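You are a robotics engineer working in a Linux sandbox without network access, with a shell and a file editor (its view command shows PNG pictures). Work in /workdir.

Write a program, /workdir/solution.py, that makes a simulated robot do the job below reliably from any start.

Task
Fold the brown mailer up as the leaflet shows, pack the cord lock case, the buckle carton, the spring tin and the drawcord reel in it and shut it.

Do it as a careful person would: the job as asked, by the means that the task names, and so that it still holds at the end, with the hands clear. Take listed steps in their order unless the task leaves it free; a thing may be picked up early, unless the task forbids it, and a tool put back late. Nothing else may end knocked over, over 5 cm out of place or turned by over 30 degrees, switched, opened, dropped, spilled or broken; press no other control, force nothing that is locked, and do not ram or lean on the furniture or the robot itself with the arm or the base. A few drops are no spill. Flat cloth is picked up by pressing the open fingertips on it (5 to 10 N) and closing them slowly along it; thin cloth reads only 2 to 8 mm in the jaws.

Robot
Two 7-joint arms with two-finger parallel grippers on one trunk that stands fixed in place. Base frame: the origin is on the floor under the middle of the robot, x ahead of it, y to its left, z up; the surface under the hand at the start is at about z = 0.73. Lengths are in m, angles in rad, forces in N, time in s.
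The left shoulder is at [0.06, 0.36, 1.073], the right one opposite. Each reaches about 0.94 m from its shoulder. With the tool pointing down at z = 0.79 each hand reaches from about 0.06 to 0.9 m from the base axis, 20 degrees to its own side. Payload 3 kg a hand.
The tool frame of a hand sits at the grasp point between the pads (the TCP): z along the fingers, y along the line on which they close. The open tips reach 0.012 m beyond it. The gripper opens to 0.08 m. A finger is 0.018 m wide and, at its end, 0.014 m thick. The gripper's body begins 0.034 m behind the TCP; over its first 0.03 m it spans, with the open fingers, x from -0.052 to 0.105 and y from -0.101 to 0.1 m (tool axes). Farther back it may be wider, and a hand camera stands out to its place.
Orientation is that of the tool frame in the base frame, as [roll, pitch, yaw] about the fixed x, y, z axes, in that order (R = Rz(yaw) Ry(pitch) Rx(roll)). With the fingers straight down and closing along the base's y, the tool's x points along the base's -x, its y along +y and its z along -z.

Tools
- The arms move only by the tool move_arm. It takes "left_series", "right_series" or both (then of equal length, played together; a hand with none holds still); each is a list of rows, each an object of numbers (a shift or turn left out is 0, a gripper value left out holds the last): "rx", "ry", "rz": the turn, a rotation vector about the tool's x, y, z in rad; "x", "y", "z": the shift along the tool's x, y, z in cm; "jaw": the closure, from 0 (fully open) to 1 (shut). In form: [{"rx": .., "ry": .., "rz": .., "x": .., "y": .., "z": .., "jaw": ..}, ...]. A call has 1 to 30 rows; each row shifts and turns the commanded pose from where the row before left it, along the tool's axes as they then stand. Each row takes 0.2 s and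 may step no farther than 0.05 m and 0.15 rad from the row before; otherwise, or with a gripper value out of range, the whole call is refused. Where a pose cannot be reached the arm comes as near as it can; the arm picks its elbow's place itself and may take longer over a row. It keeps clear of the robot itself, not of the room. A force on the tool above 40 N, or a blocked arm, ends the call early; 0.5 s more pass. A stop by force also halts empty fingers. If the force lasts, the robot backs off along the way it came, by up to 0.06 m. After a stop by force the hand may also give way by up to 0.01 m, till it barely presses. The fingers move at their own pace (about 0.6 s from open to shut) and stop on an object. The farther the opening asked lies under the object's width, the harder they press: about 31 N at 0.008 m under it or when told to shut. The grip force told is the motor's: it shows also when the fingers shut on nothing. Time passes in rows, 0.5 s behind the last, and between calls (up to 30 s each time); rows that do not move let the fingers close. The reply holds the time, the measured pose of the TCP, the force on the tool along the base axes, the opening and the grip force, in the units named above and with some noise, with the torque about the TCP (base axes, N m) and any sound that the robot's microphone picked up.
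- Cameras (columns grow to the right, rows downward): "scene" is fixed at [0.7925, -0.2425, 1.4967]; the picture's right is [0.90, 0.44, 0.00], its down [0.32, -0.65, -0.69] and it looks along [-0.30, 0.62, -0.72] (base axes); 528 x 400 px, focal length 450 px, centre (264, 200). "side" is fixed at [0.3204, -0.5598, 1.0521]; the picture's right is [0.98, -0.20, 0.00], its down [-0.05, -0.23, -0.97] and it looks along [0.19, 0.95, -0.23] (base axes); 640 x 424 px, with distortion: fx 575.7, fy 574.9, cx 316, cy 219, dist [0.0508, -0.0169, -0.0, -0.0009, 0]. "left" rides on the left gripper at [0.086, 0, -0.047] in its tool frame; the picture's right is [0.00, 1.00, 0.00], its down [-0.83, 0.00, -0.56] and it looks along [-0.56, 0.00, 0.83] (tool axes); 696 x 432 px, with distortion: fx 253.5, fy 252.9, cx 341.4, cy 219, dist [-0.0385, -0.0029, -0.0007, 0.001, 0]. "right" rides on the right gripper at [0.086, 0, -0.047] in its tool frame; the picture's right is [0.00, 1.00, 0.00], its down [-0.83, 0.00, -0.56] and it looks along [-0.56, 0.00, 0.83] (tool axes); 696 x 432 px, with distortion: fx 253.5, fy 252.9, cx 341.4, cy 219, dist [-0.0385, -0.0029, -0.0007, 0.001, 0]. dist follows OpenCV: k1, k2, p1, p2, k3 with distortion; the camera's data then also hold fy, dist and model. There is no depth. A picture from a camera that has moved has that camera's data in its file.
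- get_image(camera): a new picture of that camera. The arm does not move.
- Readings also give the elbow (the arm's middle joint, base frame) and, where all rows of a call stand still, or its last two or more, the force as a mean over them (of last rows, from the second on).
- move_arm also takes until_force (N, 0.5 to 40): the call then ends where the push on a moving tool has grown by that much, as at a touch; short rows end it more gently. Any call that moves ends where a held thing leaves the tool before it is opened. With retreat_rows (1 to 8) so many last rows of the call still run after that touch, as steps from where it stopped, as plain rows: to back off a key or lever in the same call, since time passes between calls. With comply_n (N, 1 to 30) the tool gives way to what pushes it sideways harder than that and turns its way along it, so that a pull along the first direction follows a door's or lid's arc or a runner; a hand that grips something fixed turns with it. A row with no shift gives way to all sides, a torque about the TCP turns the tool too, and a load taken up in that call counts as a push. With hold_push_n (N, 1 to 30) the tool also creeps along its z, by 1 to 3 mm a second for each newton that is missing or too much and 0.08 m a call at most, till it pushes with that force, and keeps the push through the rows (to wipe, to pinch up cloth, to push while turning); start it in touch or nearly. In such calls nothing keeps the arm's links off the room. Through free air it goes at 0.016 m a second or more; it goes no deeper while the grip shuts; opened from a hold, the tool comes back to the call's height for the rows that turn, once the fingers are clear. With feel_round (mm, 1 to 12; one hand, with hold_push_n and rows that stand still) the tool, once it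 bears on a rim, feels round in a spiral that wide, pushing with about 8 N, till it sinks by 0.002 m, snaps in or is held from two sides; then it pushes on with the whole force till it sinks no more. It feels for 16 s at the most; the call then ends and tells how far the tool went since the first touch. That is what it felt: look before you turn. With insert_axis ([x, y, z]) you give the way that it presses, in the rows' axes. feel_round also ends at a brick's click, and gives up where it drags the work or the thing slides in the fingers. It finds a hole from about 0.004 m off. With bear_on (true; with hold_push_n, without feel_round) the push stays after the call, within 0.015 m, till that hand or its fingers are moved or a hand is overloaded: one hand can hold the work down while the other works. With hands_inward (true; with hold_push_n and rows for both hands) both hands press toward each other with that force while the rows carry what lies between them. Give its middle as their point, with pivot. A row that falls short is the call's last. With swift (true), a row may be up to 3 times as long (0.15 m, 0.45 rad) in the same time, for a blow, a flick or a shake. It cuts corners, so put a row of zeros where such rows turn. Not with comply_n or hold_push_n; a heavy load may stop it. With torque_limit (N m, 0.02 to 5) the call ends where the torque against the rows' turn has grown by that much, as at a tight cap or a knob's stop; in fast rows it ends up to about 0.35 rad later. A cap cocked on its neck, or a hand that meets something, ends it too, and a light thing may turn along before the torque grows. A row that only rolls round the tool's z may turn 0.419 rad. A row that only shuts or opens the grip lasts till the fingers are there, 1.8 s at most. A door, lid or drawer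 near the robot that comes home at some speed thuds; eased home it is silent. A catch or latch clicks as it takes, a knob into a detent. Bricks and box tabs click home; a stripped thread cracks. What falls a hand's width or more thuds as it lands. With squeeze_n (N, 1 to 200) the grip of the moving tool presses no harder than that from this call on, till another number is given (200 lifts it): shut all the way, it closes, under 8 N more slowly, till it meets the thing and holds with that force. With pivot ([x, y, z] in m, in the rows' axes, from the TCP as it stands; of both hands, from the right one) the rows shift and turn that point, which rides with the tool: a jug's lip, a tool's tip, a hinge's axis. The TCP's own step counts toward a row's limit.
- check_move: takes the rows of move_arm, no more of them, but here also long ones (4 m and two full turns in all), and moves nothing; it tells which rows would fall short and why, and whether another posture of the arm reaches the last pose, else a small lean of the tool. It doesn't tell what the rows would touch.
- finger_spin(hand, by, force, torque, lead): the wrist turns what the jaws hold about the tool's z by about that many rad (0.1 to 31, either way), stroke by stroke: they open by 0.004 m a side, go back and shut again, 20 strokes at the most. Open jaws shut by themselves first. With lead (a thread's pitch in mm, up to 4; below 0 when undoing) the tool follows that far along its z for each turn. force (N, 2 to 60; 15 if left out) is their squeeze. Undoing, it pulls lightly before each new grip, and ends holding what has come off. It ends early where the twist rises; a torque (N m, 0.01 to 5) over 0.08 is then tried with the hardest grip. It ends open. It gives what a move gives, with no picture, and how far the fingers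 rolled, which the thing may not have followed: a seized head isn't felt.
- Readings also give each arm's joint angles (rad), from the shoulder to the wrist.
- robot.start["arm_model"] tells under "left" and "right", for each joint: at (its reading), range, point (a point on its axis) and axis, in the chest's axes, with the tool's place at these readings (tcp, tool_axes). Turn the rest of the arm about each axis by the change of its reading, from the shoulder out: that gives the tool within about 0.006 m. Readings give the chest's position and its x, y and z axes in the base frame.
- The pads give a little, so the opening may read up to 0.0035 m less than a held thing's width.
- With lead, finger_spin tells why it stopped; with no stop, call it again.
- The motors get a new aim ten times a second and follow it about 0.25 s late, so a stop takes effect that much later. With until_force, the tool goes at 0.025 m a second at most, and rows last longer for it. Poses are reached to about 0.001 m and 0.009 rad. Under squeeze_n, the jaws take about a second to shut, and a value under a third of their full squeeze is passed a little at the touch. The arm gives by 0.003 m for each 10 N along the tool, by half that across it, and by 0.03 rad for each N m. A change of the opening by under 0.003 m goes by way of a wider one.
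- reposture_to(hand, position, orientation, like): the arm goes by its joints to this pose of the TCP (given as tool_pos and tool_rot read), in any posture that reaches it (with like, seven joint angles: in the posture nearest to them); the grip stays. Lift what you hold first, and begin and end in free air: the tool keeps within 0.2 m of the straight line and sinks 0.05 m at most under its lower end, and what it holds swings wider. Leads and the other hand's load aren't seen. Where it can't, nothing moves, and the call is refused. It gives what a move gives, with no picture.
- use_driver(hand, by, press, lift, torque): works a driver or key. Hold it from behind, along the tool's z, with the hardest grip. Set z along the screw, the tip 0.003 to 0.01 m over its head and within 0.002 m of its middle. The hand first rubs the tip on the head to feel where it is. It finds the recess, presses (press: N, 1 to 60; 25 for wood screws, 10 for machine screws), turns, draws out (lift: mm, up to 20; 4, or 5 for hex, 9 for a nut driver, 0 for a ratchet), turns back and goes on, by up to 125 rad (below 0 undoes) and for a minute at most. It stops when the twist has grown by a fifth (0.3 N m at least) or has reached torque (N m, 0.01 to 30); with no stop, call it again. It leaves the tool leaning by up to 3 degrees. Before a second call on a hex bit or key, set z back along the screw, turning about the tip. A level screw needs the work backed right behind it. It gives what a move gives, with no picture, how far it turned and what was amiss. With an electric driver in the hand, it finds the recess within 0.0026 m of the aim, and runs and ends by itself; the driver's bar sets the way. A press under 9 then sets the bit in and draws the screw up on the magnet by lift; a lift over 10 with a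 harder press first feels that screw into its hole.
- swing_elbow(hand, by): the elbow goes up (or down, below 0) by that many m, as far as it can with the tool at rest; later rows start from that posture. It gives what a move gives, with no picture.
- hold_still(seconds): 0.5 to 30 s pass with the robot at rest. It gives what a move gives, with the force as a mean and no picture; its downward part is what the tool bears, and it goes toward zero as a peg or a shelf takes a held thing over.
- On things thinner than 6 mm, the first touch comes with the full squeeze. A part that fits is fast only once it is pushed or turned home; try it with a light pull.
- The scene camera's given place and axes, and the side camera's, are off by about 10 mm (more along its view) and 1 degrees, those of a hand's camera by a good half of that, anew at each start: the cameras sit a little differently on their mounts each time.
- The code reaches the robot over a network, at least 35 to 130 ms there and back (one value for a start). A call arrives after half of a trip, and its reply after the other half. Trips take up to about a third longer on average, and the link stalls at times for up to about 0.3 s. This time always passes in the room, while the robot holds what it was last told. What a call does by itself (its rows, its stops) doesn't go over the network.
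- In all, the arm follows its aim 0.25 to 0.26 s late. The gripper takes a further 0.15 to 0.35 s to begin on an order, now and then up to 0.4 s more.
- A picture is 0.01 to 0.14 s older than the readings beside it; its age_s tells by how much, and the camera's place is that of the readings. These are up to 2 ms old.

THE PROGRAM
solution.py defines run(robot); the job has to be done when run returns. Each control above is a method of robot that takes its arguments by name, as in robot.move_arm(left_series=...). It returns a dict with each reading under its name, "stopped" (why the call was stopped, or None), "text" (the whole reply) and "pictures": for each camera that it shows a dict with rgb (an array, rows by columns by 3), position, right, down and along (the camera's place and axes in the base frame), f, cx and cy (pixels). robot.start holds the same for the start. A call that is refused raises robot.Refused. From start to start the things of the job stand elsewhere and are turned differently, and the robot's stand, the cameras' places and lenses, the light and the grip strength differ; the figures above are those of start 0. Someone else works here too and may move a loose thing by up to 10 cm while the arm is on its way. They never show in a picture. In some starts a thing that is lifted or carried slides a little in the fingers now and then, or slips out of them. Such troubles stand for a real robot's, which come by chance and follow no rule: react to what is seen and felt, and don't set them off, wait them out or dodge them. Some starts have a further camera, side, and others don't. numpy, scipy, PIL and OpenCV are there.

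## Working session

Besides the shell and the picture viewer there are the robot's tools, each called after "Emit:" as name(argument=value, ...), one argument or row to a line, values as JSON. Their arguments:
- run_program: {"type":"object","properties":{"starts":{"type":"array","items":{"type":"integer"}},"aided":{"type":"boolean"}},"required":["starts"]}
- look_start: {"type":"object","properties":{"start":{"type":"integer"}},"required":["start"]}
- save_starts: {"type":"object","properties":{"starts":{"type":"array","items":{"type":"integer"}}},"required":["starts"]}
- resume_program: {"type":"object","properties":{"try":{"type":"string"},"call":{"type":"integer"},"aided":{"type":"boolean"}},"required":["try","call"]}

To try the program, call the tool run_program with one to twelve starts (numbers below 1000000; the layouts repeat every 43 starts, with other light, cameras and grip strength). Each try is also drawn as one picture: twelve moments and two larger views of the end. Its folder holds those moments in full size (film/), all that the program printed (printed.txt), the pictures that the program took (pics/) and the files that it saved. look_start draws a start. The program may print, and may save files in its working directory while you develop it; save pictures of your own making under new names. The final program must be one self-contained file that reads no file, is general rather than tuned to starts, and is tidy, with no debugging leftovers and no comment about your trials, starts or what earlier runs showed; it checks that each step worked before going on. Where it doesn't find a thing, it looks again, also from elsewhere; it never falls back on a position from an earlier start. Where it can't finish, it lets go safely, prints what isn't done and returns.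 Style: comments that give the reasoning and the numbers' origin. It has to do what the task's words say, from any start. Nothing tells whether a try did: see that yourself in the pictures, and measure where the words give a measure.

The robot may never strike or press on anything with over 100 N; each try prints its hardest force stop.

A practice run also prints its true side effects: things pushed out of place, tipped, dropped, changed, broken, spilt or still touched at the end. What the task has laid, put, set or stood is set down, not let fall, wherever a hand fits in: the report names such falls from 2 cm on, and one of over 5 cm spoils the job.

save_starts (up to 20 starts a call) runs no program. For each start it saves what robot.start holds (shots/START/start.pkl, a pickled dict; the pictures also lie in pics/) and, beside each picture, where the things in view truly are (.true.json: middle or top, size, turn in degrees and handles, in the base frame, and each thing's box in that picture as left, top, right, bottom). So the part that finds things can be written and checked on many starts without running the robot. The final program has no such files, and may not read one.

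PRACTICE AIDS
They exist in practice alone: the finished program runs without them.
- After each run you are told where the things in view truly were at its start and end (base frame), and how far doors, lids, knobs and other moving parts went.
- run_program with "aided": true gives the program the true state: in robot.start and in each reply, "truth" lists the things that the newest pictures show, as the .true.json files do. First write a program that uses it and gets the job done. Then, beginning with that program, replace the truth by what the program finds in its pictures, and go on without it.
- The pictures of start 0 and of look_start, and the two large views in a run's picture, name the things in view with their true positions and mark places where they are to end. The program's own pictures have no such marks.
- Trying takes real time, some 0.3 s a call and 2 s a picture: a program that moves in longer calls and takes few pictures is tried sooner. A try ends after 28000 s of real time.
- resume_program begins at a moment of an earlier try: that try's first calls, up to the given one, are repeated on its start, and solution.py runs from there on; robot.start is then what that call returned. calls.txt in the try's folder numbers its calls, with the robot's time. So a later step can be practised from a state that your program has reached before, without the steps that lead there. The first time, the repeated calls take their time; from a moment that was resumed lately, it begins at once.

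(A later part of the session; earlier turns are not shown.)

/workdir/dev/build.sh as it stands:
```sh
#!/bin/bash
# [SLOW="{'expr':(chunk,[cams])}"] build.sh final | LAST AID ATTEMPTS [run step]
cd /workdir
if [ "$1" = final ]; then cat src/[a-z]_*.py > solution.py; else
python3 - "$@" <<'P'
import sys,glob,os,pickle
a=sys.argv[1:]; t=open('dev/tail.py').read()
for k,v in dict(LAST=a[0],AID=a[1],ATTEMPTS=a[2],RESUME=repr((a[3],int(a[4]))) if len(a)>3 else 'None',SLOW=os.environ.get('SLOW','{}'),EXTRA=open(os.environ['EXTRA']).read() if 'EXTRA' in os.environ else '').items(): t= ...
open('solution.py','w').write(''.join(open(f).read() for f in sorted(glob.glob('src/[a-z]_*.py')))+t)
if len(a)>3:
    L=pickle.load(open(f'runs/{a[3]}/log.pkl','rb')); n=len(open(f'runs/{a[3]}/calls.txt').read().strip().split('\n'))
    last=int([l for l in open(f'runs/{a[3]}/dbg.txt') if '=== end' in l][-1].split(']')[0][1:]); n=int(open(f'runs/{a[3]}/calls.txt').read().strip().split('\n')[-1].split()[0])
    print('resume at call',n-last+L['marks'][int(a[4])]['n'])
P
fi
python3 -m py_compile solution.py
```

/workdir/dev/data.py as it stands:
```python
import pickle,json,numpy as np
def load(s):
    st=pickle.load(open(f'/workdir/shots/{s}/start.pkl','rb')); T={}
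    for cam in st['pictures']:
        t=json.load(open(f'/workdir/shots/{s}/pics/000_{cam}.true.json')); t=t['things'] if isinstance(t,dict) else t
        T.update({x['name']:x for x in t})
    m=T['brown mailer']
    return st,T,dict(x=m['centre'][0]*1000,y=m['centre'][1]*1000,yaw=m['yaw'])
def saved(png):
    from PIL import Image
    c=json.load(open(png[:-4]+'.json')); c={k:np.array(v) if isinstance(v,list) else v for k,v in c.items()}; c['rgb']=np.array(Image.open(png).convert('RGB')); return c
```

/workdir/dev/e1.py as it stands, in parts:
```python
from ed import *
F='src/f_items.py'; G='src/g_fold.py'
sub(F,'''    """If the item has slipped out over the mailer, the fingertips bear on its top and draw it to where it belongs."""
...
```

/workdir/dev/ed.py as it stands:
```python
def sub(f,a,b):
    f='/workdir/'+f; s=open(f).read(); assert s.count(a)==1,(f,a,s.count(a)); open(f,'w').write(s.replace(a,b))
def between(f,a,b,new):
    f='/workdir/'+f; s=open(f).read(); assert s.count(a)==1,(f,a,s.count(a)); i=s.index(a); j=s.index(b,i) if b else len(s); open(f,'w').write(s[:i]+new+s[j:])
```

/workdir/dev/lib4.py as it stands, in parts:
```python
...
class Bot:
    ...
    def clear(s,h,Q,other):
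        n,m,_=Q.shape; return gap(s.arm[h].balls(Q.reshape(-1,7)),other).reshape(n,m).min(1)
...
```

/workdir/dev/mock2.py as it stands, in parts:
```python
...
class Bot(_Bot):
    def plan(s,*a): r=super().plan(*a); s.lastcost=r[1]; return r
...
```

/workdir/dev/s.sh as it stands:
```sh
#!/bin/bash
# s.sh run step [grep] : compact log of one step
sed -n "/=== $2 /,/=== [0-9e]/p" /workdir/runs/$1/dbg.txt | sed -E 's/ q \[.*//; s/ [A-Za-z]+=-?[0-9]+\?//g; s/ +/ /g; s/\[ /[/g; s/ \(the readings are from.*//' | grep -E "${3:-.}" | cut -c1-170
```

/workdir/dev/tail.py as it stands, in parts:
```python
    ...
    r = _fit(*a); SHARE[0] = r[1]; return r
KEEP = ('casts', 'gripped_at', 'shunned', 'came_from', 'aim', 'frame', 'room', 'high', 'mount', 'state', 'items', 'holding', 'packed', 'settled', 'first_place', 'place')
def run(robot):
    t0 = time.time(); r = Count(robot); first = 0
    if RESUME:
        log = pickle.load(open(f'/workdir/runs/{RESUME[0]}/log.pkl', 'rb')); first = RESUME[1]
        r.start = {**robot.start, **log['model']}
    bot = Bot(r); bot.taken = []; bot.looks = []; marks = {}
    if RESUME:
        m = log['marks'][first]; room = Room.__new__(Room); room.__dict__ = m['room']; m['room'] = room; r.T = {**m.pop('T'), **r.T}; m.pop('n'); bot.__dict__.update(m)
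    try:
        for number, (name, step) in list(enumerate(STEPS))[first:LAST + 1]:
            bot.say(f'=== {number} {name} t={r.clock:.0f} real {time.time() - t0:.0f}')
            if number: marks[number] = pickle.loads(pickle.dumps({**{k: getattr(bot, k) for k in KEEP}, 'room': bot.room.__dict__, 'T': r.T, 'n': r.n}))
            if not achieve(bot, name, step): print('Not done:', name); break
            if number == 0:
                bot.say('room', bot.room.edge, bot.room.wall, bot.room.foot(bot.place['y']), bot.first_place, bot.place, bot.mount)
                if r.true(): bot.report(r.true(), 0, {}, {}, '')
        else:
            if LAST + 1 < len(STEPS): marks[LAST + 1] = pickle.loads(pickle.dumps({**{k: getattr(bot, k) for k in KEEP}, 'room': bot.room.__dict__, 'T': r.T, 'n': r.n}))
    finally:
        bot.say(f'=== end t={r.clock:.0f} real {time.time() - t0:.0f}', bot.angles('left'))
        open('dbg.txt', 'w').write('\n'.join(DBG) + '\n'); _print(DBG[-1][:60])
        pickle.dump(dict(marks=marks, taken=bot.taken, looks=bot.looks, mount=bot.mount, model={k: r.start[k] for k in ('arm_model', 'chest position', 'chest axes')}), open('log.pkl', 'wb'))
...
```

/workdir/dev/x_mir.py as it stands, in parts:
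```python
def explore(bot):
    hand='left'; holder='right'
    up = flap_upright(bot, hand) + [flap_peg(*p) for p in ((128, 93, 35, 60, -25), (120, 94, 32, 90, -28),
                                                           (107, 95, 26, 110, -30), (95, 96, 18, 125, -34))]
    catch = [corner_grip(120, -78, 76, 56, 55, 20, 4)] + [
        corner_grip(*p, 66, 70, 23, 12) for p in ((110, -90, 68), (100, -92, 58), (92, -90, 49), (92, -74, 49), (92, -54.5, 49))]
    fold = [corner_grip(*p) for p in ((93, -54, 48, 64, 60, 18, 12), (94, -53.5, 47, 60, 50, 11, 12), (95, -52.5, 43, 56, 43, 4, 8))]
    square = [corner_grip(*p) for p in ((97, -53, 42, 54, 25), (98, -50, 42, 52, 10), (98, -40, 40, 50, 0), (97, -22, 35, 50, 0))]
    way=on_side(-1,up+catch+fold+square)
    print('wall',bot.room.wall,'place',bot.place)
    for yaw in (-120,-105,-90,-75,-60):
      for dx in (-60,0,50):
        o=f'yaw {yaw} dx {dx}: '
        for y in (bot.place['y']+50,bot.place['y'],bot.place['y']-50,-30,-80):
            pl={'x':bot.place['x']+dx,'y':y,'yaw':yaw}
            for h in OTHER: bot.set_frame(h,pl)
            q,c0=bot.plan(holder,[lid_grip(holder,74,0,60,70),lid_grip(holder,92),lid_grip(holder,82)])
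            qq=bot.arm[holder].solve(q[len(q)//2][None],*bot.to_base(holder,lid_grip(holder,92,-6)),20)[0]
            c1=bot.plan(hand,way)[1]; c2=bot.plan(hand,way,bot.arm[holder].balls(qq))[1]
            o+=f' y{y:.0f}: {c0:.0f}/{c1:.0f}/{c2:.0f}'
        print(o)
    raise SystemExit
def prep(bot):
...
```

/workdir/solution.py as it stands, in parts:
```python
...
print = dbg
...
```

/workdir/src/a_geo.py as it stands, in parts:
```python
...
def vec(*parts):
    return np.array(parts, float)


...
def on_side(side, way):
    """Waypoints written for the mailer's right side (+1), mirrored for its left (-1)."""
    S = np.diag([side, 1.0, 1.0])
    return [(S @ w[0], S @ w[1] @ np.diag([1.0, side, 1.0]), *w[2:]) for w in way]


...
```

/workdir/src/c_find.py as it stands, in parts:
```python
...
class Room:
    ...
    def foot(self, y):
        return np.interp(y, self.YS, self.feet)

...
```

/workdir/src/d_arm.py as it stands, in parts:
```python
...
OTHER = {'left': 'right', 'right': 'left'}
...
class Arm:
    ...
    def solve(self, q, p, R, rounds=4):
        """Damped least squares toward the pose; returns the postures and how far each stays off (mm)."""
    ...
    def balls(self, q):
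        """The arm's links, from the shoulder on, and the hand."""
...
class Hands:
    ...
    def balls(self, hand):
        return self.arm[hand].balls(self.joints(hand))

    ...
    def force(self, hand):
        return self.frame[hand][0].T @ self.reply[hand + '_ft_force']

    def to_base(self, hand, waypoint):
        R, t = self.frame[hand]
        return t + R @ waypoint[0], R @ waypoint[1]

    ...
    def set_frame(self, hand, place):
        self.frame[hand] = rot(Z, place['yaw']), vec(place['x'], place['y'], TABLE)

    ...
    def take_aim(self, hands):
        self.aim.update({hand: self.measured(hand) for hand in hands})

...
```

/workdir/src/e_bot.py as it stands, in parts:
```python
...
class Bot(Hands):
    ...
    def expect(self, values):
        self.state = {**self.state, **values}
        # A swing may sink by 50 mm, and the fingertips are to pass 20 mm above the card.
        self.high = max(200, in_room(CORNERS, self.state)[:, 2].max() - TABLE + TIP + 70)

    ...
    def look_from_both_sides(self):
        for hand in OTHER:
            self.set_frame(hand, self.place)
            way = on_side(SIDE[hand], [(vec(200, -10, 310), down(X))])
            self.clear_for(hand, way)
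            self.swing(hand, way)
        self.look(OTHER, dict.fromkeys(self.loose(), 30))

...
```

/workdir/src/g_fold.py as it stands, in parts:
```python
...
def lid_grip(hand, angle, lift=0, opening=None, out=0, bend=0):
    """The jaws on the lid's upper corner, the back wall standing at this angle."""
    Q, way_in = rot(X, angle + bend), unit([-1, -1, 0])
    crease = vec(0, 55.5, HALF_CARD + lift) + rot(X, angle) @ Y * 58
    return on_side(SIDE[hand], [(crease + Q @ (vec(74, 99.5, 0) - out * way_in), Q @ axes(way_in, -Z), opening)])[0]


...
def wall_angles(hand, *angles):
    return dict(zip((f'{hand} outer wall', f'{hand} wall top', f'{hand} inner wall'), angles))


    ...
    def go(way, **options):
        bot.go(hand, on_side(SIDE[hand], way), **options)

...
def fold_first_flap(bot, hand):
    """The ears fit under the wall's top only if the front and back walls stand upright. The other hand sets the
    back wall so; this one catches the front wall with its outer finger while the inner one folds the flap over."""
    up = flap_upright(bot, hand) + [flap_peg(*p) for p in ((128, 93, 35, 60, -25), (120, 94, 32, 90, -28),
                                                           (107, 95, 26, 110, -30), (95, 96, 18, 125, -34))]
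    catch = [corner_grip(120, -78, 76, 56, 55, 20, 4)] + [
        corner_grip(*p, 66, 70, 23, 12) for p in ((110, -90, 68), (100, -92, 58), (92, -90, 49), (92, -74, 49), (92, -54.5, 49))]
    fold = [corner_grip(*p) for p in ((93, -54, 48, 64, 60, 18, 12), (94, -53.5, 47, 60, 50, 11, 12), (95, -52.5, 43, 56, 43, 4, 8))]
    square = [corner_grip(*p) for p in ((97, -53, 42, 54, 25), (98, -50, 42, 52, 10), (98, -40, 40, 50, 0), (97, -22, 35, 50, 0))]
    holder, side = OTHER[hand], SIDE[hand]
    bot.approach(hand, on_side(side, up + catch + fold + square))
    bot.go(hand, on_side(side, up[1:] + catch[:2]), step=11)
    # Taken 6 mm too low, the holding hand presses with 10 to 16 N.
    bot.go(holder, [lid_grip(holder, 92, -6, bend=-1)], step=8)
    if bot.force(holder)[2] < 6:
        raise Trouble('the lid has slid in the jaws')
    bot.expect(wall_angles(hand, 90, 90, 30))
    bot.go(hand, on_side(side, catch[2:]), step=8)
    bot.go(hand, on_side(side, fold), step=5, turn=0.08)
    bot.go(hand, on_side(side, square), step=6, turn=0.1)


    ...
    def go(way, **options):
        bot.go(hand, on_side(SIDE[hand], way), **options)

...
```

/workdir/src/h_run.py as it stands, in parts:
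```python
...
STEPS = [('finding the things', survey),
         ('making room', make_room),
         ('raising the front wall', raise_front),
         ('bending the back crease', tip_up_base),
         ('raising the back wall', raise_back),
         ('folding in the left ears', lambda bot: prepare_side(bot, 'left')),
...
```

Emit:
resume_program(
  try="076_start197",
  call=192,
  aided=true,
)

```text
start 197: the program ran to its end; ended at 550 s after 98 calls; force stops 1, the hardest at 40 N; side effects: none; picture: runs/077_start197/film.png
truly, at the start (base frame, m): brown mailer middle [0.576, 0.192, 0.731], turned -145.0 degrees; cord lock case middle [0.604, 0.434, 0.741], turned 59.0 degrees; brown mailer inside top [0.579, 0.189, 0.733], turned -145.0 degrees; buckle carton middle [0.492, 0.437, 0.74], turned -101.0 degrees; spring tin middle [0.669, 0.526, 0.74], turned -33.0 degrees; drawcord reel middle [0.418, 0.452, 0.74], turned 98.0 degrees; brown mailer right back ear middle [0.529, 0.059, 0.731], turned to 0.0 degrees (shut 90.0, open 0.0); brown mailer right wall top middle [0.449, 0.104, 0.731], turned to 0.0 degrees (shut 90.0, open 0.0); brown mailer right inner wall middle [0.423, 0.086, 0.731], turned to 0.0 degrees (shut 90.0, open 0.0); brown mailer right outer wall middle [0.475, 0.123, 0.731], turned to -0.0 degrees (shut 90.0, open 0.0); brown mailer right lid wing middle [0.587, -0.005, 0.731], turned to 0.0 degrees (shut 90.0, open 0.0); brown mailer back wall middle [0.624, 0.122, 0.731], turned to -0.0 degrees (shut 90.0, open 0.0); brown mailer right front ear middle [0.435, 0.196, 0.731], turned to -0.0 degrees (shut 90.0, open 0.0); liner ring middle [0.525, -0.165, 0.75], turned -90.0 degrees; brown mailer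 lid middle [0.671, 0.054, 0.731], turned to -0.0 degrees (shut 90.0, open 0.0); brown mailer front wall middle [0.529, 0.262, 0.731], turned to 0.0 degrees (shut 90.0, open 0.0)
truly, at the end (base frame, m): brown mailer middle [0.491, 0.125, 0.731], turned -90.0 degrees; cord lock case middle [0.604, 0.434, 0.741], turned 59.0 degrees; brown mailer inside top [0.495, 0.125, 0.733], turned -90.0 degrees; buckle carton middle [0.488, 0.434, 0.74], turned -99.0 degrees; spring tin middle [0.669, 0.526, 0.74], turned -33.0 degrees; drawcord reel middle [0.418, 0.452, 0.74], turned 98.0 degrees; brown mailer tuck flap middle [0.556, 0.125, 0.922], turned to 0.6 degrees (shut 90.0, open 0.0); brown mailer left lid wing middle [0.554, 0.228, 0.844], turned to -0.7 degrees (shut 90.0, open 0.0); brown mailer lid middle [0.554, 0.125, 0.843], turned to 4.2 degrees (shut 90.0, open 0.0); brown mailer left wall top middle [0.49, 0.215, 0.79], turned to 87.5 degrees (shut 90.0, open 0.0); brown mailer left inner wall middle [0.49, 0.211, 0.761], turned to 91.8 degrees (shut 90.0, open 0.0); brown mailer left outer wall middle [0.49, 0.218, 0.761], turned to 89.5 degrees (shut 90.0, open 0.0); brown mailer left front ear middle [0.459, 0.214, 0.759], turned to 89.5 degrees (shut 90.0, open 0.0); brown mailer left back ear middle [0.524, 0.215, 0.762], turned to 89.4 degrees (shut 90.0, open 0.0); brown mailer right lid wing middle [0.555, 0.022, 0.844], turned to -1.2 degrees (shut 90.0, open 0.0); brown mailer front wall middle [0.435, 0.124, 0.76], turned to 89.6 degrees (shut 90.0, open 0.0)
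truly, parts that move: brown mailer right back ear turns from 90 (shut) to 0 (open) degrees: 0 at the start, 0 to 142.5 on the way, 89.5 at the end; brown mailer right wall top turns from 90 (shut) to 0 (open) degrees: 0 at the start, -0.5 to 88.2 on the way, 79.4 at the end; brown mailer right inner wall turns from 90 (shut) to 0 (open) degrees: 0 at the start, 0 to 110.8 on the way, 99.8 at the end; brown mailer right outer wall turns from 90 (shut) to 0 (open) degrees: -0 at the start, -0.5 to 92.1 on the way, 89.6 at the end; brown mailer right lid wing turns from 90 (shut) to 0 (open) degrees: 0 at the start, -1.5 to 1.2 on the way, -1.2 at the end; brown mailer back wall turns from 90 (shut) to 0 (open) degrees: -0 at the start, -0 to 84 on the way, 84 at the end; brown mailer right front ear turns from 90 (shut) to 0 (open) degrees: -0 at the start, -0 to 94.7 on the way, 89.5 at the end; brown mailer lid turns from 90 (shut) to 0 (open) degrees: -0 at the start, -0 to 15.1 on the way, 4.2 at the end
[98] === end t=550 real 141 rbe=90? rP=79? rI=100? rO=90? B=
```

```bash
cd /workdir; dev/s.sh 077_start197 7 | cut -c1-150| head -52; grep STOP runs/077_start197/dbg.txt
```

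```text
[0] === 7 rolling in the right wall t=0 real 0
[1] swing:898 l [-109 113 290] e [0.3 0.4 -0.3] F [0.9 -0.6 0.3] w 49.6 | B=68 L=4 lbe=73 M(-0,-1,1) y1 t0
[2] swing l cost 0.5 [0.2 -0. -0.1 2.2 0. 0.9 1.8] DIFFERS [0.1 -0. 0.1 2.2 0. 0.9 1.8]
[3] LOOK l 0.96 err(-2.1,-0.2) -0.5 F62(-8) lfe73(+6) rfe73(+5)
[4] approach:1018 l [-123 112 199] e [0.6 0.1 1. ] F [0.4 0.2 -0.4] w 59.6 | B=68 L=4 lfe=67 lO=38 lbe=73 M(2,0,1) y1 t0
[5] pinch:1526 l [-74 102 151] e [-1. -0.6 -0.4] F [0. 0.7 -0.8] w 59.6 | B=68 L=4 lfe=67 lO=38 lbe=73 M(2,0,1) y1 t0
[6] pinch:1527 l [-74 102 151] e [-1.2 -0.1 0.6] F [-0. -0.5 2.3] w 2.5 | B=68 L=10 lfe=67 lO=38 lbe=73 M(1,2,2) y-0 t1
[7] hold_lid:1690 l [-74 102 153] e [-1.6 -0. -0.6] F [-0.5 0.5 1.1] w 2.6 | B=71 L=7 lfe=67 lO=38 lbe=73 M(1,7,2) y0 t0
[8] hold_lid:1692 l [-74 102 147] e [-0.4 0.4 -0.7] F [1. 0.4 0. ] w 3.8 | B=71 L=6 lfe=67 lO=38 lbe=73 M(1,7,1) y0 t0
[9] hold_lid:1693 l [-74 77 153] e [0.2 0.4 0.5] F [0.4 1.1 -0.6] w 2.8 | B=74 L=5 lfe=67 lO=38 lbe=73 M(1,-4,4) y0 t2
[10] swing:898 r [216 -42 299] e [0.3 1.3 0.9] F [0.6 0.4 -0.7] w 0.2 | B=74 L=5 lfe=67 lO=38 lbe=73 M(1,-4,4) y0 t2
[11] swing r cost 59.6 [-1.4 0.4 2. 2.3 -0.4 1. -0.7] 
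[12] LOOK r 0.99 err(-1.2,-0.2) -0.0 F65(-6) R-2(-4) lfe73(+6) rfe73(+5)
[13] approach:1018 r [226 -28 94] e [-2.4 -1.3 1.5] F [-0.6 -0.4 0.9] w 0.2 | rO=43 B=75 rfe=68 L=4 lbe=73 M(1,0,4) y0 t2
[15] fold_first_flap:1923 r [99 -67 92] e [0.2 0.3 1. ] F [3.1 -0.5 0.9] w 66.2 | rbe=103 rP=13 rI=10 rO=92 rfe=95 F=64 lbe=74 M(-1,5,5) y0 t1
[16] fold_first_flap:1925 l [-74 52 153] e [-1.1 0.5 0.6] F [-3.2 3.3 0.4] w 2.8 | rbe=98 rP=15 rI=11 rO=91 rfe=93 L=7 F=64 lbe=78 M(-1,-5,3) y1 t1
rolling in the right wall: the lid has slid in the jaws
[17] release:1036 l [-116 51 210] e [-0.9 1. 0.2] F [-0.8 -0.2 -0.8] w 50.1 | rbe=85 rP=5 rI=3 rO=71 rfe=80 L=5 F=64 M(-53,-4,1) y-2 t0
[18] let_go:1053 l [-116 51 297] e [-0.2 0.9 -0.5] F [0. 0.5 0.5] w 50.1 | rbe=79 rP=4 rO=60 rfe=74 L=5 F=64 M(-75,-2,1) y-4 t0
[19] release:1036 r [95 -93 161] e [0.8 1.1 0.4] F [-0.1 -0.7 -1.1] w 79.9 | rbe=74 rP=4 rO=49 rfe=68 L=5 F=64 M(-79,4,1) y-4 t0
[20] let_go:1053 r [95 -93 297] e [-0.9 0.7 1.5] F [0.2 0.8 0.8] w 79.9 | rP=4 B=75 rfe=68 L=5 lbe=73 M(-79,4,1) y-4 t0
[21] swing l cost 0.8 [0.1 -0.3 -0.1 2.5 -0. 1. -1.5] 
[22] swing r cost 0.6 [0.6 -0.1 0. 2.2 0. 1. -1. ] 
[24] LOOK lr 0.97 err(0.5,-0.4) 0.3 F65(+1) R0(+0) B74(-1) L7(+2) lfe73(+6) lO39(+0) rfe73(+5) rO51(+1)
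[25] swing l cost 0.7 [0.1 0. -0. 2.2 0. 1. 1.6] 
[26] LOOK l 0.97 err(-1.7,-0.2) 0.4 lfe73(+6) rfe73(+5)
[27] approach:1018 l [-123 94 205] e [-1.1 -1. 0.6] F [0.5 0. 0.1] w 60.3 | B=75 L=5 lfe=67 lO=39 lbe=73 M(2,0,1) y-0 t0
[28] pinch:1526 l [-74 87 156] e [-0.7 -1.2 0. ] F [0.3 -0.2 -0.7] w 60.3 | B=75 L=5 lfe=67 lO=39 lbe=73 M(2,0,1) y-0 t0
[29] pinch:1527 l [-74 87 156] e [-0.7 -1.1 0.3] F [0.5 -0.4 -0.1] w 2.7 | B=76 L=5 lfe=67 lO=39 lbe=73 M(2,0,2) y-0 t0
[30] hold_lid:1690 l [-74 87 158] e [0.2 -0.8 -0.1] F [0.3 0.5 0.3] w 2.7 | B=76 L=4 lfe=67 lO=39 lbe=73 M(4,2,3) y0 t1
[31] hold_lid:1692 l [-74 87 152] e [-0.4 1.1 4. ] F [1.7 1.7 9.5] w 2.7 | B=75 L=6 lfe=67 lO=39 lbe=73 M(3,1,2) y0 t0
[32] hold_lid:1693 l [-74 77 153] e [-0.3 1.8 3.7] F [1.9 4.1 7.7] w 2.7 | B=80 L=3 lfe=67 lO=39 lbe=73 M(3,2,2) y0 t0
[33] swing r cost 59.8 [-1.3 0.4 2. 2.3 -0.4 1. -0.7] 
[34] LOOK r 1.00 err(2.2,-0.9) 0.6 lfe73(+6) rfe73(+5)
[35] approach:1018 r [219 -28 102] e [-1.5 -0.4 -0.1] F [-0.9 0.2 0.3] w 0.0 | rP=4 rO=44 B=79 rfe=68 L=3 lbe=73 M(-2,-1,2) y-1 t0
[37] fold_first_flap:1923 r [99 -67 92] e [0.4 0.7 1.2] F [1.4 -0. 1. ] w 66.3 | rbe=94 rP=11 rI=8 rO=91 rfe=92 L=4 F=64 lbe=74 M(-4,-2,4) y-1 t2
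[38] fold_first_flap:1925 l [-74 52 153] e [-1.4 1. 5.7] F [-1. 2.1 11.4] w 2.7 | rbe=90 rP=12 rI=8 rO=90 rfe=91 L=7 F=64 M(2,-2,2) y0 t0
[39] fold_first_flap:1929 r [81 -31 73] e [-0.6 -1.1 1.2] F [2.1 -4.9 2.6] w 66.8 | rbe=90 rP=56 rI=10 rO=90 rfe=90 L=6 F=88 M(-3,-0,1) y0 t0
[40] fold_first_flap:1930 r [74 -35 57] e [-0.8 0.2 3.3] F [-1.3 1.4 4.1] w 56.3 | rbe=90 rP=78 rI=37 rO=90 rfe=90 L=4 F=83 M(-4,-0,1) y0 t0
[41] fold_first_flap:1931 r [72 -22 47] e [0.2 0. 0.8] F [-1.2 -0.7 2.2] w 50.4 | rbe=90 rP=88 rI=38 rO=90 rfe=90 L=4 F=84 M(-4,-0,1) y0 t0
[42] seat_wall:1873 r [87 -22 34] e [0.7 0.2 2.7] F [4.5 -2.5 4.7] w 11.2 | rbe=90 rP=69 rI=108 rO=90 rfe=90 L=4 F=82 M(-2,-0,1) y0 t0
[43] seat_wall:1874 r [88 -22 32] e [-1.2 -0.1 1.8] F [-5.1 0.5 2.1] w 14.8 | rbe=89 rP=73 rI=100 rO=89 rfe=89 L=4 F=82 M(-2,-0,1) y0 t0
[44] seat_wall:1876 r [88 -22 32] e [-0.7 -0.6 2. ] F [-2.2 -0.1 1.5] w 12.1 | rbe=90 rP=70 rI=106 rO=90 rfe=90 L=4 F=82 M(-2,-0,1) y0 t0
[45] release:1036 l [-116 51 210] e [-0.1 0.1 0.7] F [-0.7 0.3 0.1] w 50.3 | rbe=90 rP=70 rI=110 rO=90 B=82 rfe=90 F=82 M(4,1,1) y1 t0
[46] swing:898 l [-121 52 301] e [-0.2 -0.5 1.2] F [-0.3 0.3 0.2] w 50.3 | rbe=90 rP=70 rI=110 rO=90 B=82 rfe=90 L=4 F=82 M(-1,1,2) y0 t0
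[47] swing l cost 3.7 [0.1 -0.4 0.3 2.6 0.2 1. -1.3] 
[48] LOOK l 0.99 err(0.4,0.1) -0.3 lO33(-5) rbe73(-16) rfe73(-16) rP85(+15) rI95(-15)
[49] approach:1018 l [-68 -68 101] e [0.3 1.5 1.4] F [-0.1 -0.6 -0.3] w 50.3 | rbe=90 rP=70 rI=110 rO=90 B=82 rfe=90 F=82 lfe=72 lO=32 M(1,-0,1) y0 t0
[50] pinch:1526 l [-68 -62 51] e [0.1 0.2 -0. ] F [0.1 0.9 0.4] w 50.3 | rbe=90 rP=70 rI=110 rO=90 rfe=90 F=82 lfe=72 lO=31 lbe=73 M(1,-0,1) y0 t0
[51] pinch:1527 l [-68 -62 51] e [0.2 0.1 -0.3] F [0. 0.5 0.9] w 2.7 | rbe=90 rP=70 rI=110 rO=90 rfe=90 F=82 lfe=72 lO=30 lbe=73 M(1,-0,1) y0 t0
[52] set_front:1860 l [-68 -56 48] e [-0.1 -0.1 3.1] F [1.4 -1.5 8.7] w 2.7 | rbe=90 rP=70 rI=110 rO=90 rfe=90 F=89 lfe=70 lO=11 lbe=73 M(1,-0,1) y-1 
[53] seat_wall:1893 r [88 -22 32] e [0.6 0. 0.4] F [-0.2 0.7 -0.2] w 9.5 | rbe=90 rP=70 rI=110 rO=90 rfe=90 F=89 lfe=70 lO=10 lbe=73 M(-1,2,2) y-1 t0
[54] STOP stopped in row 2 (right hand): the held thing left the tool; the commanded pose is now the measured one
[82] STOP stopped in row 2 (left hand): the held thing left the tool; the commanded pose is now the measured one
[86] STOP stopped in row 1 (left hand): the held thing left the tool; the commanded pose is now the measured one
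```

```bash
cd /workdir/dev; python3 - <<'E'
from ed import *
sub('src/g_fold.py',"""    if bot.force(holder)[2] < 6:
""","""    if bot.force(holder)[2] < 6:
        bot.go(hand, on_side(side, catch[:1] + up[:3:-1]), step=20)
""")
sub('dev/tail.py',"'first_place', 'place')","'first_place', 'place', 'farthest')")
sub('dev/tail.py',"bot.__dict__.update(m)\n","bot.__dict__.update(m); bot.farthest = bot.room.foot(bot.place['y'] + vec(-130, -60, 0, 60, 130)).min() - 200\n")
E
cat > x_curl0.py <<'E'
_s7=STEPS[7][1]; ONCE=[1]
def s7(bot):
    if ONCE:
        ONCE.pop(); bot.take_aim(OTHER); bot.holding.clear()
        bot.expect({**wall_angles('right',42,52,62),'front':68,'back':70}); bot.look_from_both_sides()
    _s7(bot)
STEPS[7]=(STEPS[7][0],s7)
E
cd ..; EXTRA=dev/x_curl0.py dev/build.sh 8 0 2 076_start197 7
```

```text
resume at call 192
```

Emit:
resume_program(
  try="076_start197",
  call=218,
  aided=true,
)

```text
start 197: the program ran to its end; ended at 484 s after 31 calls; force stops 0; side effects: sample box left inner is still touched; picture: runs/078_start197/film.png
truly, at the start (base frame, m): brown mailer middle [0.576, 0.192, 0.731], turned -145.0 degrees; cord lock case middle [0.604, 0.434, 0.741], turned 59.0 degrees; brown mailer inside top [0.579, 0.189, 0.733], turned -145.0 degrees; buckle carton middle [0.492, 0.437, 0.74], turned -101.0 degrees; spring tin middle [0.669, 0.526, 0.74], turned -33.0 degrees; drawcord reel middle [0.418, 0.452, 0.74], turned 98.0 degrees; brown mailer right back ear middle [0.529, 0.059, 0.731], turned to 0.0 degrees (shut 90.0, open 0.0); brown mailer right wall top middle [0.449, 0.104, 0.731], turned to 0.0 degrees (shut 90.0, open 0.0); brown mailer right inner wall middle [0.423, 0.086,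 0.731], turned to 0.0 degrees (shut 90.0, open 0.0); brown mailer right outer wall middle [0.475, 0.123, 0.731], turned to -0.0 degrees (shut 90.0, open 0.0); brown mailer right lid wing middle [0.587, -0.005, 0.731], turned to 0.0 degrees (shut 90.0, open 0.0); brown mailer back wall middle [0.624, 0.122, 0.731], turned to -0.0 degrees (shut 90.0, open 0.0); brown mailer right front ear middle [0.435, 0.196, 0.731], turned to -0.0 degrees (shut 90.0, open 0.0); liner ring middle [0.525, -0.165, 0.75], turned -90.0 degrees; brown mailer lid middle [0.671, 0.054, 0.731], turned to -0.0 degrees (shut 90.0, open 0.0); brown mailer front wall middle [0.529, 0.262, 0.731], turned to 0.0 degrees (shut 90.0, open 0.0)
truly, at the end (base frame, m): brown mailer middle [0.541, 0.129, 0.731], turned -90.0 degrees; cord lock case middle [0.604, 0.434, 0.741], turned 59.0 degrees; brown mailer inside top [0.545, 0.129, 0.733], turned -90.0 degrees; buckle carton middle [0.488, 0.434, 0.74], turned -99.0 degrees; spring tin middle [0.669, 0.526, 0.74], turned -33.0 degrees; drawcord reel middle [0.418, 0.452, 0.74], turned 98.0 degrees; brown mailer left inner wall middle [0.54, 0.205, 0.8], turned to 12.6 degrees (shut 90.0, open 0.0); brown mailer left wall top middle [0.54, 0.235, 0.789], turned to 73.8 degrees (shut 90.0, open 0.0); brown mailer left front ear middle [0.499, 0.222, 0.765], turned to 83.5 degrees (shut 90.0, open 0.0); brown mailer left outer wall middle [0.54, 0.23, 0.76], turned to 74.5 degrees (shut 90.0, open 0.0); brown mailer left back ear middle [0.578, 0.221, 0.764], turned to 84.8 degrees (shut 90.0, open 0.0); brown mailer front wall middle [0.476, 0.129, 0.759], turned to 71.6 degrees (shut 90.0, open 0.0); brown mailer left lid wing middle [0.617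, 0.233, 0.842], turned to -1.2 degrees (shut 90.0, open 0.0); brown mailer lid middle [0.617, 0.13, 0.841], turned to 4.8 degrees (shut 90.0, open 0.0); brown mailer back wall middle [0.603, 0.129, 0.76], turned to 76.9 degrees (shut 90.0, open 0.0); brown mailer tuck flap middle [0.628, 0.13, 0.92], turned to 0.8 degrees (shut 90.0, open 0.0)
truly, parts that move: brown mailer right back ear turns from 90 (shut) to 0 (open) degrees: 0 at the start, 0 to 99 on the way, 74.9 at the end; brown mailer right wall top turns from 90 (shut) to 0 (open) degrees: 0 at the start, 0 to 97.6 on the way, 56.3 at the end; brown mailer right inner wall turns from 90 (shut) to 0 (open) degrees: 0 at the start, 0 to 88.8 on the way, 44.8 at the end; brown mailer right outer wall turns from 90 (shut) to 0 (open) degrees: -0 at the start, -0 to 91.8 on the way, 46.2 at the end; brown mailer right lid wing turns from 90 (shut) to 0 (open) degrees: 0 at the start, -1.4 to 0.6 on the way, -0.5 at the end; brown mailer back wall turns from 90 (shut) to 0 (open) degrees: -0 at the start, -0 to 86.2 on the way, 76.9 at the end; brown mailer right front ear turns from 90 (shut) to 0 (open) degrees: -0 at the start, -0 to 94 on the way, 74.5 at the end; brown mailer lid turns from 90 (shut) to 0 (open) degrees: -0 at the start, -0 to 9.6 on the way, 4.8 at the end
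[31] === end t=484 real 39 rbe=75? rP=56? rI=45? rO=46? B=77
```

```bash
cd /workdir; dev/s.sh 078_start197 7 | cut -c1-160| head -80
```

```text
[0] === 7 rolling in the right wall t=0 real 0
[1] swing:898 r [478 51 296] e [-0.4 1. 0.1] F [0.1 0. 0.2] w 79.9 | rP=56 rI=45 rfe=71 L=5 lbe=73 M(491,120,1) y-89 t0
[2] swing r cost 0.6 [-0.1 -1. 0. 2.8 0. 1.4 -0.1] 
[3] swing:898 l [-117 52 296] e [0. -0.1 -0.1] F [-0.1 0.5 -0.6] w 50.2 | B=75 L=5 lfe=67 lO=36 lbe=73 M(10,1,1) y1 t0
[4] swing l cost 0.8 [0.1 -0.3 -0.1 2.5 -0. 1. -1.5] 
[5] swing r cost 0.2 [0.6 -0.1 0. 2.2 0. 1. -1. ] 
[7] LOOK lr 0.98 err(-0.0,-0.5) -0.2 F71(+0) R0(+0) B74(-1) L6(+1) lfe73(+6) lO37(+1) rO50(-1) rP68(+12) rI45(+0)
[8] swing r cost 4.0 [1.5 0.5 -1. 1.7 0.5 1.1 1.9] 
[9] LOOK r 1.00 err(1.2,-1.7) -0.0 lfe73(+6) rP62(+6) rI39(-5)
[10] approach:1018 r [123 98 204] e [-0.3 -0. -0. ] F [-0.3 1.2 0.3] w 59.9 | rbe=74 rP=56 rI=45 rO=50 B=75 rfe=71 L=5 M(-1,2,1) y0 t0
[11] pinch:1526 r [74 89 155] e [1. -0.5 -0.6] F [-0.9 -0.1 0.1] w 59.9 | rbe=74 rP=56 rI=45 rO=50 B=75 rfe=71 L=5 M(-1,2,1) y0 t0
[12] pinch:1527 r [74 89 155] e [0.9 -0.7 -0.4] F [0.7 -0. 0.6] w 2.8 | rbe=74 rP=56 rI=45 rO=50 B=75 rfe=71 L=4 M(-1,1,2) y0 t0
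[13] hold_lid:1690 r [74 89 157] e [1.7 -0.4 0.3] F [0.1 -0.3 -0.5] w 2.8 | rbe=74 rP=56 rI=45 rO=49 B=74 rfe=71 L=4 M(0,2,3) y0 t1
[14] hold_lid:1692 r [74 89 151] e [1.5 0.5 3.3] F [0.8 1.5 5.1] w 2.8 | rbe=73 rP=56 rI=45 rO=47 B=75 rfe=70 L=5 M(-1,2,2) y0 t0
[15] hold_lid:1693 r [74 77 153] e [2. 1. 2.4] F [0.6 1.5 3.6] w 2.8 | rbe=76 rP=56 rI=45 rO=46 B=78 rfe=69 L=4 M(-1,-1,2) y0 t0
[16] swing l cost 10.6 [0.9 -0.3 -0.8 2.4 -0.3 1. -1.4] 
[17] LOOK l 1.00 err(-1.1,0.3) -0.3 L1(-3) lfe73(+6) rfe73(+4) rP68(+12) rI40(-5)
[18] approach:1018 l [-236 -28 78] e [-1.2 -1.2 -0.7] F [-0.5 -0.9 0.6] w 0.0 | rbe=75 rP=56 rI=45 L=4 lfe=67 lO=36 M(1,-1,2) y0 t0
[20] fold_first_flap:1923 l [-99 -67 92] e [-1. -0.4 0.5] F [-1.7 -1.6 0.3] w 65.8 | rI=45 L=6 F=65 lfe=94 lO=92 lbe=100 lP=11 lI=9 M(3,-3,6) y0 t4
[21] fold_first_flap:1925 r [74 52 153] e [2.9 2.4 4.4] F [1.6 2.7 12. ] w 2.9 | rI=45 L=10 F=65 lfe=93 lO=92 lbe=101 lP=10 lI=8 M(-0,-4,2) y0 t1
[22] fold_first_flap:1930 l [-81 -31 73] e [-1.3 -1.4 1.4] F [-1.8 -4.3 2.8] w 66.7 | L=8 F=88 lfe=90 lO=90 lbe=90 lP=56 lI=10 M(1,-1,2) y-1 t0
[23] fold_first_flap:1931 l [-74 -35 57] e [-0.1 -0.1 2.7] F [-2.3 -1.9 5.5] w 56.3 | L=7 F=84 lfe=90 lO=90 lbe=90 lP=93 lI=19 M(2,-0,1) y-1 t0
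[24] NOTE ['left hand out of reach, approached as far as the arm can: row 4 (row 4: joint 5, 6 at its end (1 is at the shoulder); short by 0.001 m and 0.087 rad
[24] fold_first_flap:1932 l [-73 -42 56] e [0. 0. 0.] F [0.9 0.8 2.8] w 54.4 | rI=45 L=7 F=85 lfe=90 lO=90 lbe=90 lP=94 lI=23 M(2,-0,1) y-1 t0
rolling in the right wall: the left hand fell short
[25] NOTE ['left hand out of reach, approached as far as the arm can: row 5 (row 5: joint 5, 6 at its end (1 is at the shoulder); short by 0.019 m and 0.0 rad)'
[25] release:1036 l [-74 -44 63] e [0. 0. 0.] F [0.4 0.3 0.7] w 68.7 | rI=45 L=7 F=84 lfe=89 lO=89 lbe=89 lP=89 lI=16 M(2,-0,1) y-1 t0
[26] release:1036 r [120 52 215] e [-3.4 -1.8 -5.3] F [0.6 -0.3 -0.4] w 50.3 | B=84 F=84 lfe=89 lO=89 lbe=89 lP=89 lI=16 M(-1,-2,1) y-1 t0
[27] let_go:1053 r [120 52 289] e [-3.7 -1.2 -5.3] F [0.1 0.3 -0.3] w 50.3 | B=84 L=5 F=84 lfe=89 lO=88 lbe=89 lP=89 lI=16 M(-2,-2,1) y-1 t0
[28] swing r cost 0.5 [-0.1 -0.8 0. 2.2 0. 1.8 -0.1] 
[29] NOTE ['left hand out of reach, approached as far as the arm can: row 1 (row 1: joint 5, 6 at its end (1 is at the shoulder); short by 0.034 m and 0.017 rad
[29] swing:898 l [-77 -46 73] e [0. 0. 0.] F [-0.3 0.4 0.4] w 68.7 | B=81 rfe=74 L=5 F=81 lfe=88 lO=86 lbe=88 lP=81 lI=15 M(-3,-3,1) y-1 t0
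[30] NOTE ['left hand out of reach, approached as far as the arm can: row 2 (row 2: joint 5, 6 at its end (1 is at the shoulder); short by 0.02 m and 0.14 rad)'
[30] swing:898 l [-87 -46 86] e [0. 0. 0.] F [-0.3 0.2 0.3] w 68.6 | B=77 L=5 F=74 lfe=85 lO=77 lbe=86 lP=77 lI=14 M(-2,-6,1) y0 t0
[30] swing FAILED left None [[0.1 0.6 0.3 1.9 2.9 -0.6 -2.2]]
rolling in the right wall: the left hand fell short
[31] NOTE ['left hand out of reach, approached as far as the arm can: row 5 (row 5: joint 5, 6 at its end (1 is at the shoulder); short by 0.022 m and 0.0 rad)'
[31] release:1036 l [-88 -47 93] e [0. 0. 0.] F [-0.7 0.3 -0.3] w 80.1 | B=77 L=5 F=72 lfe=84 lO=74 lbe=85 lP=74 lI=13 M(1,-4,1) y0 t0
Not done: rolling in the right wall
[31] === end t=484 real 39 B=77 L=5 F=72 lfe=84 lO=74 lbe=85 lP=74 lI=13 M(1,-4,1) y0 t0
```

```bash
cd /workdir/dev; grep -E "^\[(18|20|22|23|24)\] +(fold|appr)" ../runs/078_start197/dbg.txt | sed -E 's/.* q /q /'; python3 - <<'E'
s=open('x_mir.py').read()
a=s.index("    for yaw in"); b=s.index("    raise SystemExit")
s=s[:a]+'''    print(bot.arm['left'].low,bot.arm['left'].high)
    for yaw in (-120,-110,-100,-90):
      for x in (490,545,600):
        o=f'yaw {yaw} x {x}: '
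        for y in (bot.place['y'],bot.place['y']-60):
            pl={'x':x,'y':y,'yaw':yaw}
            for h in OTHER: bot.set_frame(h,pl)
            q,c0=bot.plan(holder,[lid_grip(holder,74,0,60,70),lid_grip(holder,92),lid_grip(holder,82)])
            if q is None: continue
            qq=bot.arm[holder].solve(q[len(q)//2][None],*bot.to_base(holder,lid_grip(holder,92,-6)),20)[0]
            q2,c2=bot.plan(hand,way,bot.arm[holder].balls(qq))
            def d(h,q):
                sl=np.minimum(q-bot.arm[h].low,bot.arm[h].high-q).min(0); return f"q6 {np.abs(q[:,5]).min():.2f} sl{sl.argmin()+1} {sl.min():.2f} q3 {q[0,2]:.1f}"
            o+=f' | y{y:.0f}: H{c0:.0f} {d(holder,q)} W{c2:.0f} {d(hand,q2)}'
        print(o)
'''+s[b:]
open('x_mir.py','w').write(s)
E
for n in 13 0; do X=x_mir.py python3 mock2.py $n > /tmp/o$n.txt & done; wait; cat /tmp/o13.txt /tmp/o0.txt
```

```text
q [ 0.67  0.41 -0.7   2.42  1.04  0.69 -2.49]
q [ 1.3   0.48 -0.7   2.43  2.25 -0.04 -0.28]
q [ 1.13  0.56 -0.53  2.3   2.15 -0.07 -0.19]
q [ 0.09  0.67  0.45  1.99  2.36 -0.55 -1.27]
q [ 0.2   0.69  0.21  1.88  2.85 -0.56 -2.04]
wall 544.0 place {'x': 490, 'y': 24.0, 'yaw': -90}
[-2.9 -1.7 -2.9  0.1 -2.9 -0.6 -3.6] [2.9 1.7 2.9 3.  2.9 3.1 2.1]
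yaw -120 x 490:  | y24: H17 q6 0.05 sl6 0.09 q3 1.7 W9 q6 0.21 sl4 0.58 q3 -1.3 | y-36: H14 q6 0.01 sl7 0.34 q3 -1.4 W10 q6 0.15 sl4 0.66 q3 -1.3
yaw -120 x 545:  | y24: H15 q6 0.63 sl7 0.00 q3 -1.5 W8 q6 0.26 sl4 0.71 q3 -1.1 | y-36: H19 q6 0.05 sl7 0.03 q3 -1.6 W7 q6 0.01 sl6 0.29 q3 -0.1
yaw -120 x 600:  | y24: H15 q6 0.71 sl7 0.00 q3 -1.4 W6 q6 0.20 sl6 0.78 q3 -0.8 | y-36: H15 q6 0.68 sl7 0.00 q3 -1.3 W6 q6 0.19 sl6 0.77 q3 -0.8
yaw -110 x 490:  | y24: H20 q6 0.11 sl7 0.00 q3 1.5 W10 q6 0.08 sl3 0.35 q3 1.3 | y-36: H20 q6 0.14 sl7 0.00 q3 1.7 W7 q6 0.06 sl6 0.26 q3 0.5
yaw -110 x 545:  | y24: H15 q6 0.68 sl7 0.00 q3 -1.2 W9 q6 0.01 sl6 0.18 q3 0.2 | y-36: H15 q6 0.72 sl7 0.00 q3 -1.2 W7 q6 0.04 sl6 0.39 q3 -0.1
yaw -110 x 600:  | y24: H14 q6 0.71 sl7 0.00 q3 -1.1 W7 q6 0.01 sl6 0.37 q3 0.2 | y-36: H13 q6 0.76 sl7 0.02 q3 -1.1 W7 q6 0.03 sl6 0.46 q3 0.3
yaw -100 x 490:  | y24: H13 q6 0.74 sl7 0.02 q3 -1.2 W12 q6 0.01 sl3 0.23 q3 1.2 | y-36: H28 q6 0.72 sl7 0.00 q3 1.5 W9 q6 0.03 sl6 0.40 q3 0.3
yaw -100 x 545:  | y24: H9 q6 0.79 sl7 0.06 q3 -1.1 W7 q6 0.02 sl6 0.26 q3 0.1 | y-36: H6 q6 0.84 sl7 0.10 q3 -1.1 W7 q6 0.03 sl6 0.47 q3 0.2
yaw -100 x 600:  | y24: H4 q6 0.84 sl7 0.16 q3 -1.0 W7 q6 0.04 sl6 0.45 q3 -0.1 | y-36: H2 q6 0.93 sl7 0.26 q3 -1.1 W7 q6 0.01 sl6 0.54 q3 0.2
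yaw -90 x 490:  | y24: H4 q6 0.89 sl7 0.16 q3 -1.1 W767 q6 0.04 sl4 0.27 q3 2.1 | y-36: H3 q6 1.00 sl7 0.39 q3 -1.4 W36 q6 0.01 sl4 0.39 q3 0.5
yaw -90 x 545:  | y24: H2 q6 0.96 sl7 0.31 q3 -1.1 W8 q6 0.01 sl6 0.45 q3 -0.1 | y-36: H1 q6 0.90 sl7 0.23 q3 -0.7 W8 q6 0.03 sl7 0.49 q3 0.4
yaw -90 x 600:  | y24: H1 q6 0.90 sl7 0.25 q3 -0.7 W7 q6 0.01 sl6 0.51 q3 0.1 | y-36: H1 q6 0.83 sl7 0.22 q3 -0.4 W7 q6 0.04 sl6 0.62 q3 -0.3
wall 644.0 place {'x': 490, 'y': 124.0, 'yaw': -90}
[-2.9 -1.7 -2.9  0.1 -2.9 -0.6 -3.6] [2.9 1.7 2.9 3.  2.9 3.1 2.1]
yaw -120 x 490:  | y124: H17 q6 0.00 sl6 0.09 q3 1.5 W7 q6 0.18 sl4 0.48 q3 -0.9 | y64: H17 q6 0.07 sl6 0.07 q3 1.6 W5 q6 0.25 sl1 0.47 q3 -1.3
yaw -120 x 545:  | y124: H10 q6 0.06 sl7 0.14 q3 1.2 W5 q6 0.22 sl4 0.62 q3 -0.8 | y64: H15 q6 0.02 sl6 0.16 q3 1.4 W4 q6 0.29 sl4 0.67 q3 -1.1
yaw -120 x 600:  | y124: H8 q6 0.13 sl2 0.42 q3 1.4 W4 q6 0.27 sl4 0.77 q3 -0.8 | y64: H10 q6 0.10 sl6 0.28 q3 1.3 W3 q6 0.36 sl2 0.80 q3 -1.0
yaw -110 x 490:  | y124: H13 q6 0.03 sl6 0.20 q3 1.4 W8 q6 0.10 sl4 0.43 q3 -0.9 | y64: H16 q6 0.61 sl7 0.00 q3 -1.5 W8 q6 0.11 sl4 0.49 q3 -1.1
yaw -110 x 545:  | y124: H15 q6 0.74 sl7 0.00 q3 -1.3 W4 q6 0.23 sl4 0.57 q3 -1.3 | y64: H15 q6 0.69 sl7 0.00 q3 -1.3 W5 q6 0.19 sl4 0.62 q3 -1.5
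yaw -110 x 600:  | y124: H15 q6 0.78 sl7 0.00 q3 -1.3 W3 q6 0.27 sl4 0.71 q3 -1.1 | y64: H15 q6 0.71 sl7 0.00 q3 -1.1 W4 q6 0.23 sl4 0.76 q3 -1.1
yaw -100 x 490:  | y124: H15 q6 0.68 sl7 0.00 q3 -1.1 W10 q6 0.12 sl3 0.37 q3 1.1 | y64: H14 q6 0.72 sl7 0.01 q3 -1.2 W12 q6 0.04 sl3 0.30 q3 1.1
yaw -100 x 545:  | y124: H12 q6 0.76 sl7 0.03 q3 -1.1 W8 q6 0.12 sl4 0.52 q3 -1.1 | y64: H12 q6 0.76 sl7 0.03 q3 -1.0 W7 q6 0.09 sl6 0.18 q3 0.6
yaw -100 x 600:  | y124: H8 q6 0.81 sl7 0.07 q3 -1.0 W5 q6 0.19 sl4 0.67 q3 -1.4 | y64: H6 q6 0.81 sl7 0.11 q3 -1.0 W5 q6 0.17 sl4 0.71 q3 -1.4
yaw -90 x 490:  | y124: H7 q6 0.80 sl7 0.09 q3 -1.0 W62 q6 0.03 sl6 0.00 q3 0.7 | y64: H5 q6 0.84 sl7 0.12 q3 -1.0 W217 q6 0.02 sl3 0.00 q3 1.1
yaw -90 x 545:  | y124: H3 q6 0.86 sl7 0.17 q3 -0.9 W12 q6 0.00 sl4 0.49 q3 -0.8 | y64: H2 q6 0.90 sl7 0.23 q3 -1.0 W8 q6 0.03 sl6 0.34 q3 0.8
yaw -90 x 600:  | y124: H3 q6 0.91 sl7 0.18 q3 -0.9 W7 q6 0.07 sl6 0.31 q3 0.6 | y64: H2 q6 0.86 sl7 0.20 q3 -0.7 W7 q6 0.03 sl6 0.46 q3 0.1
```

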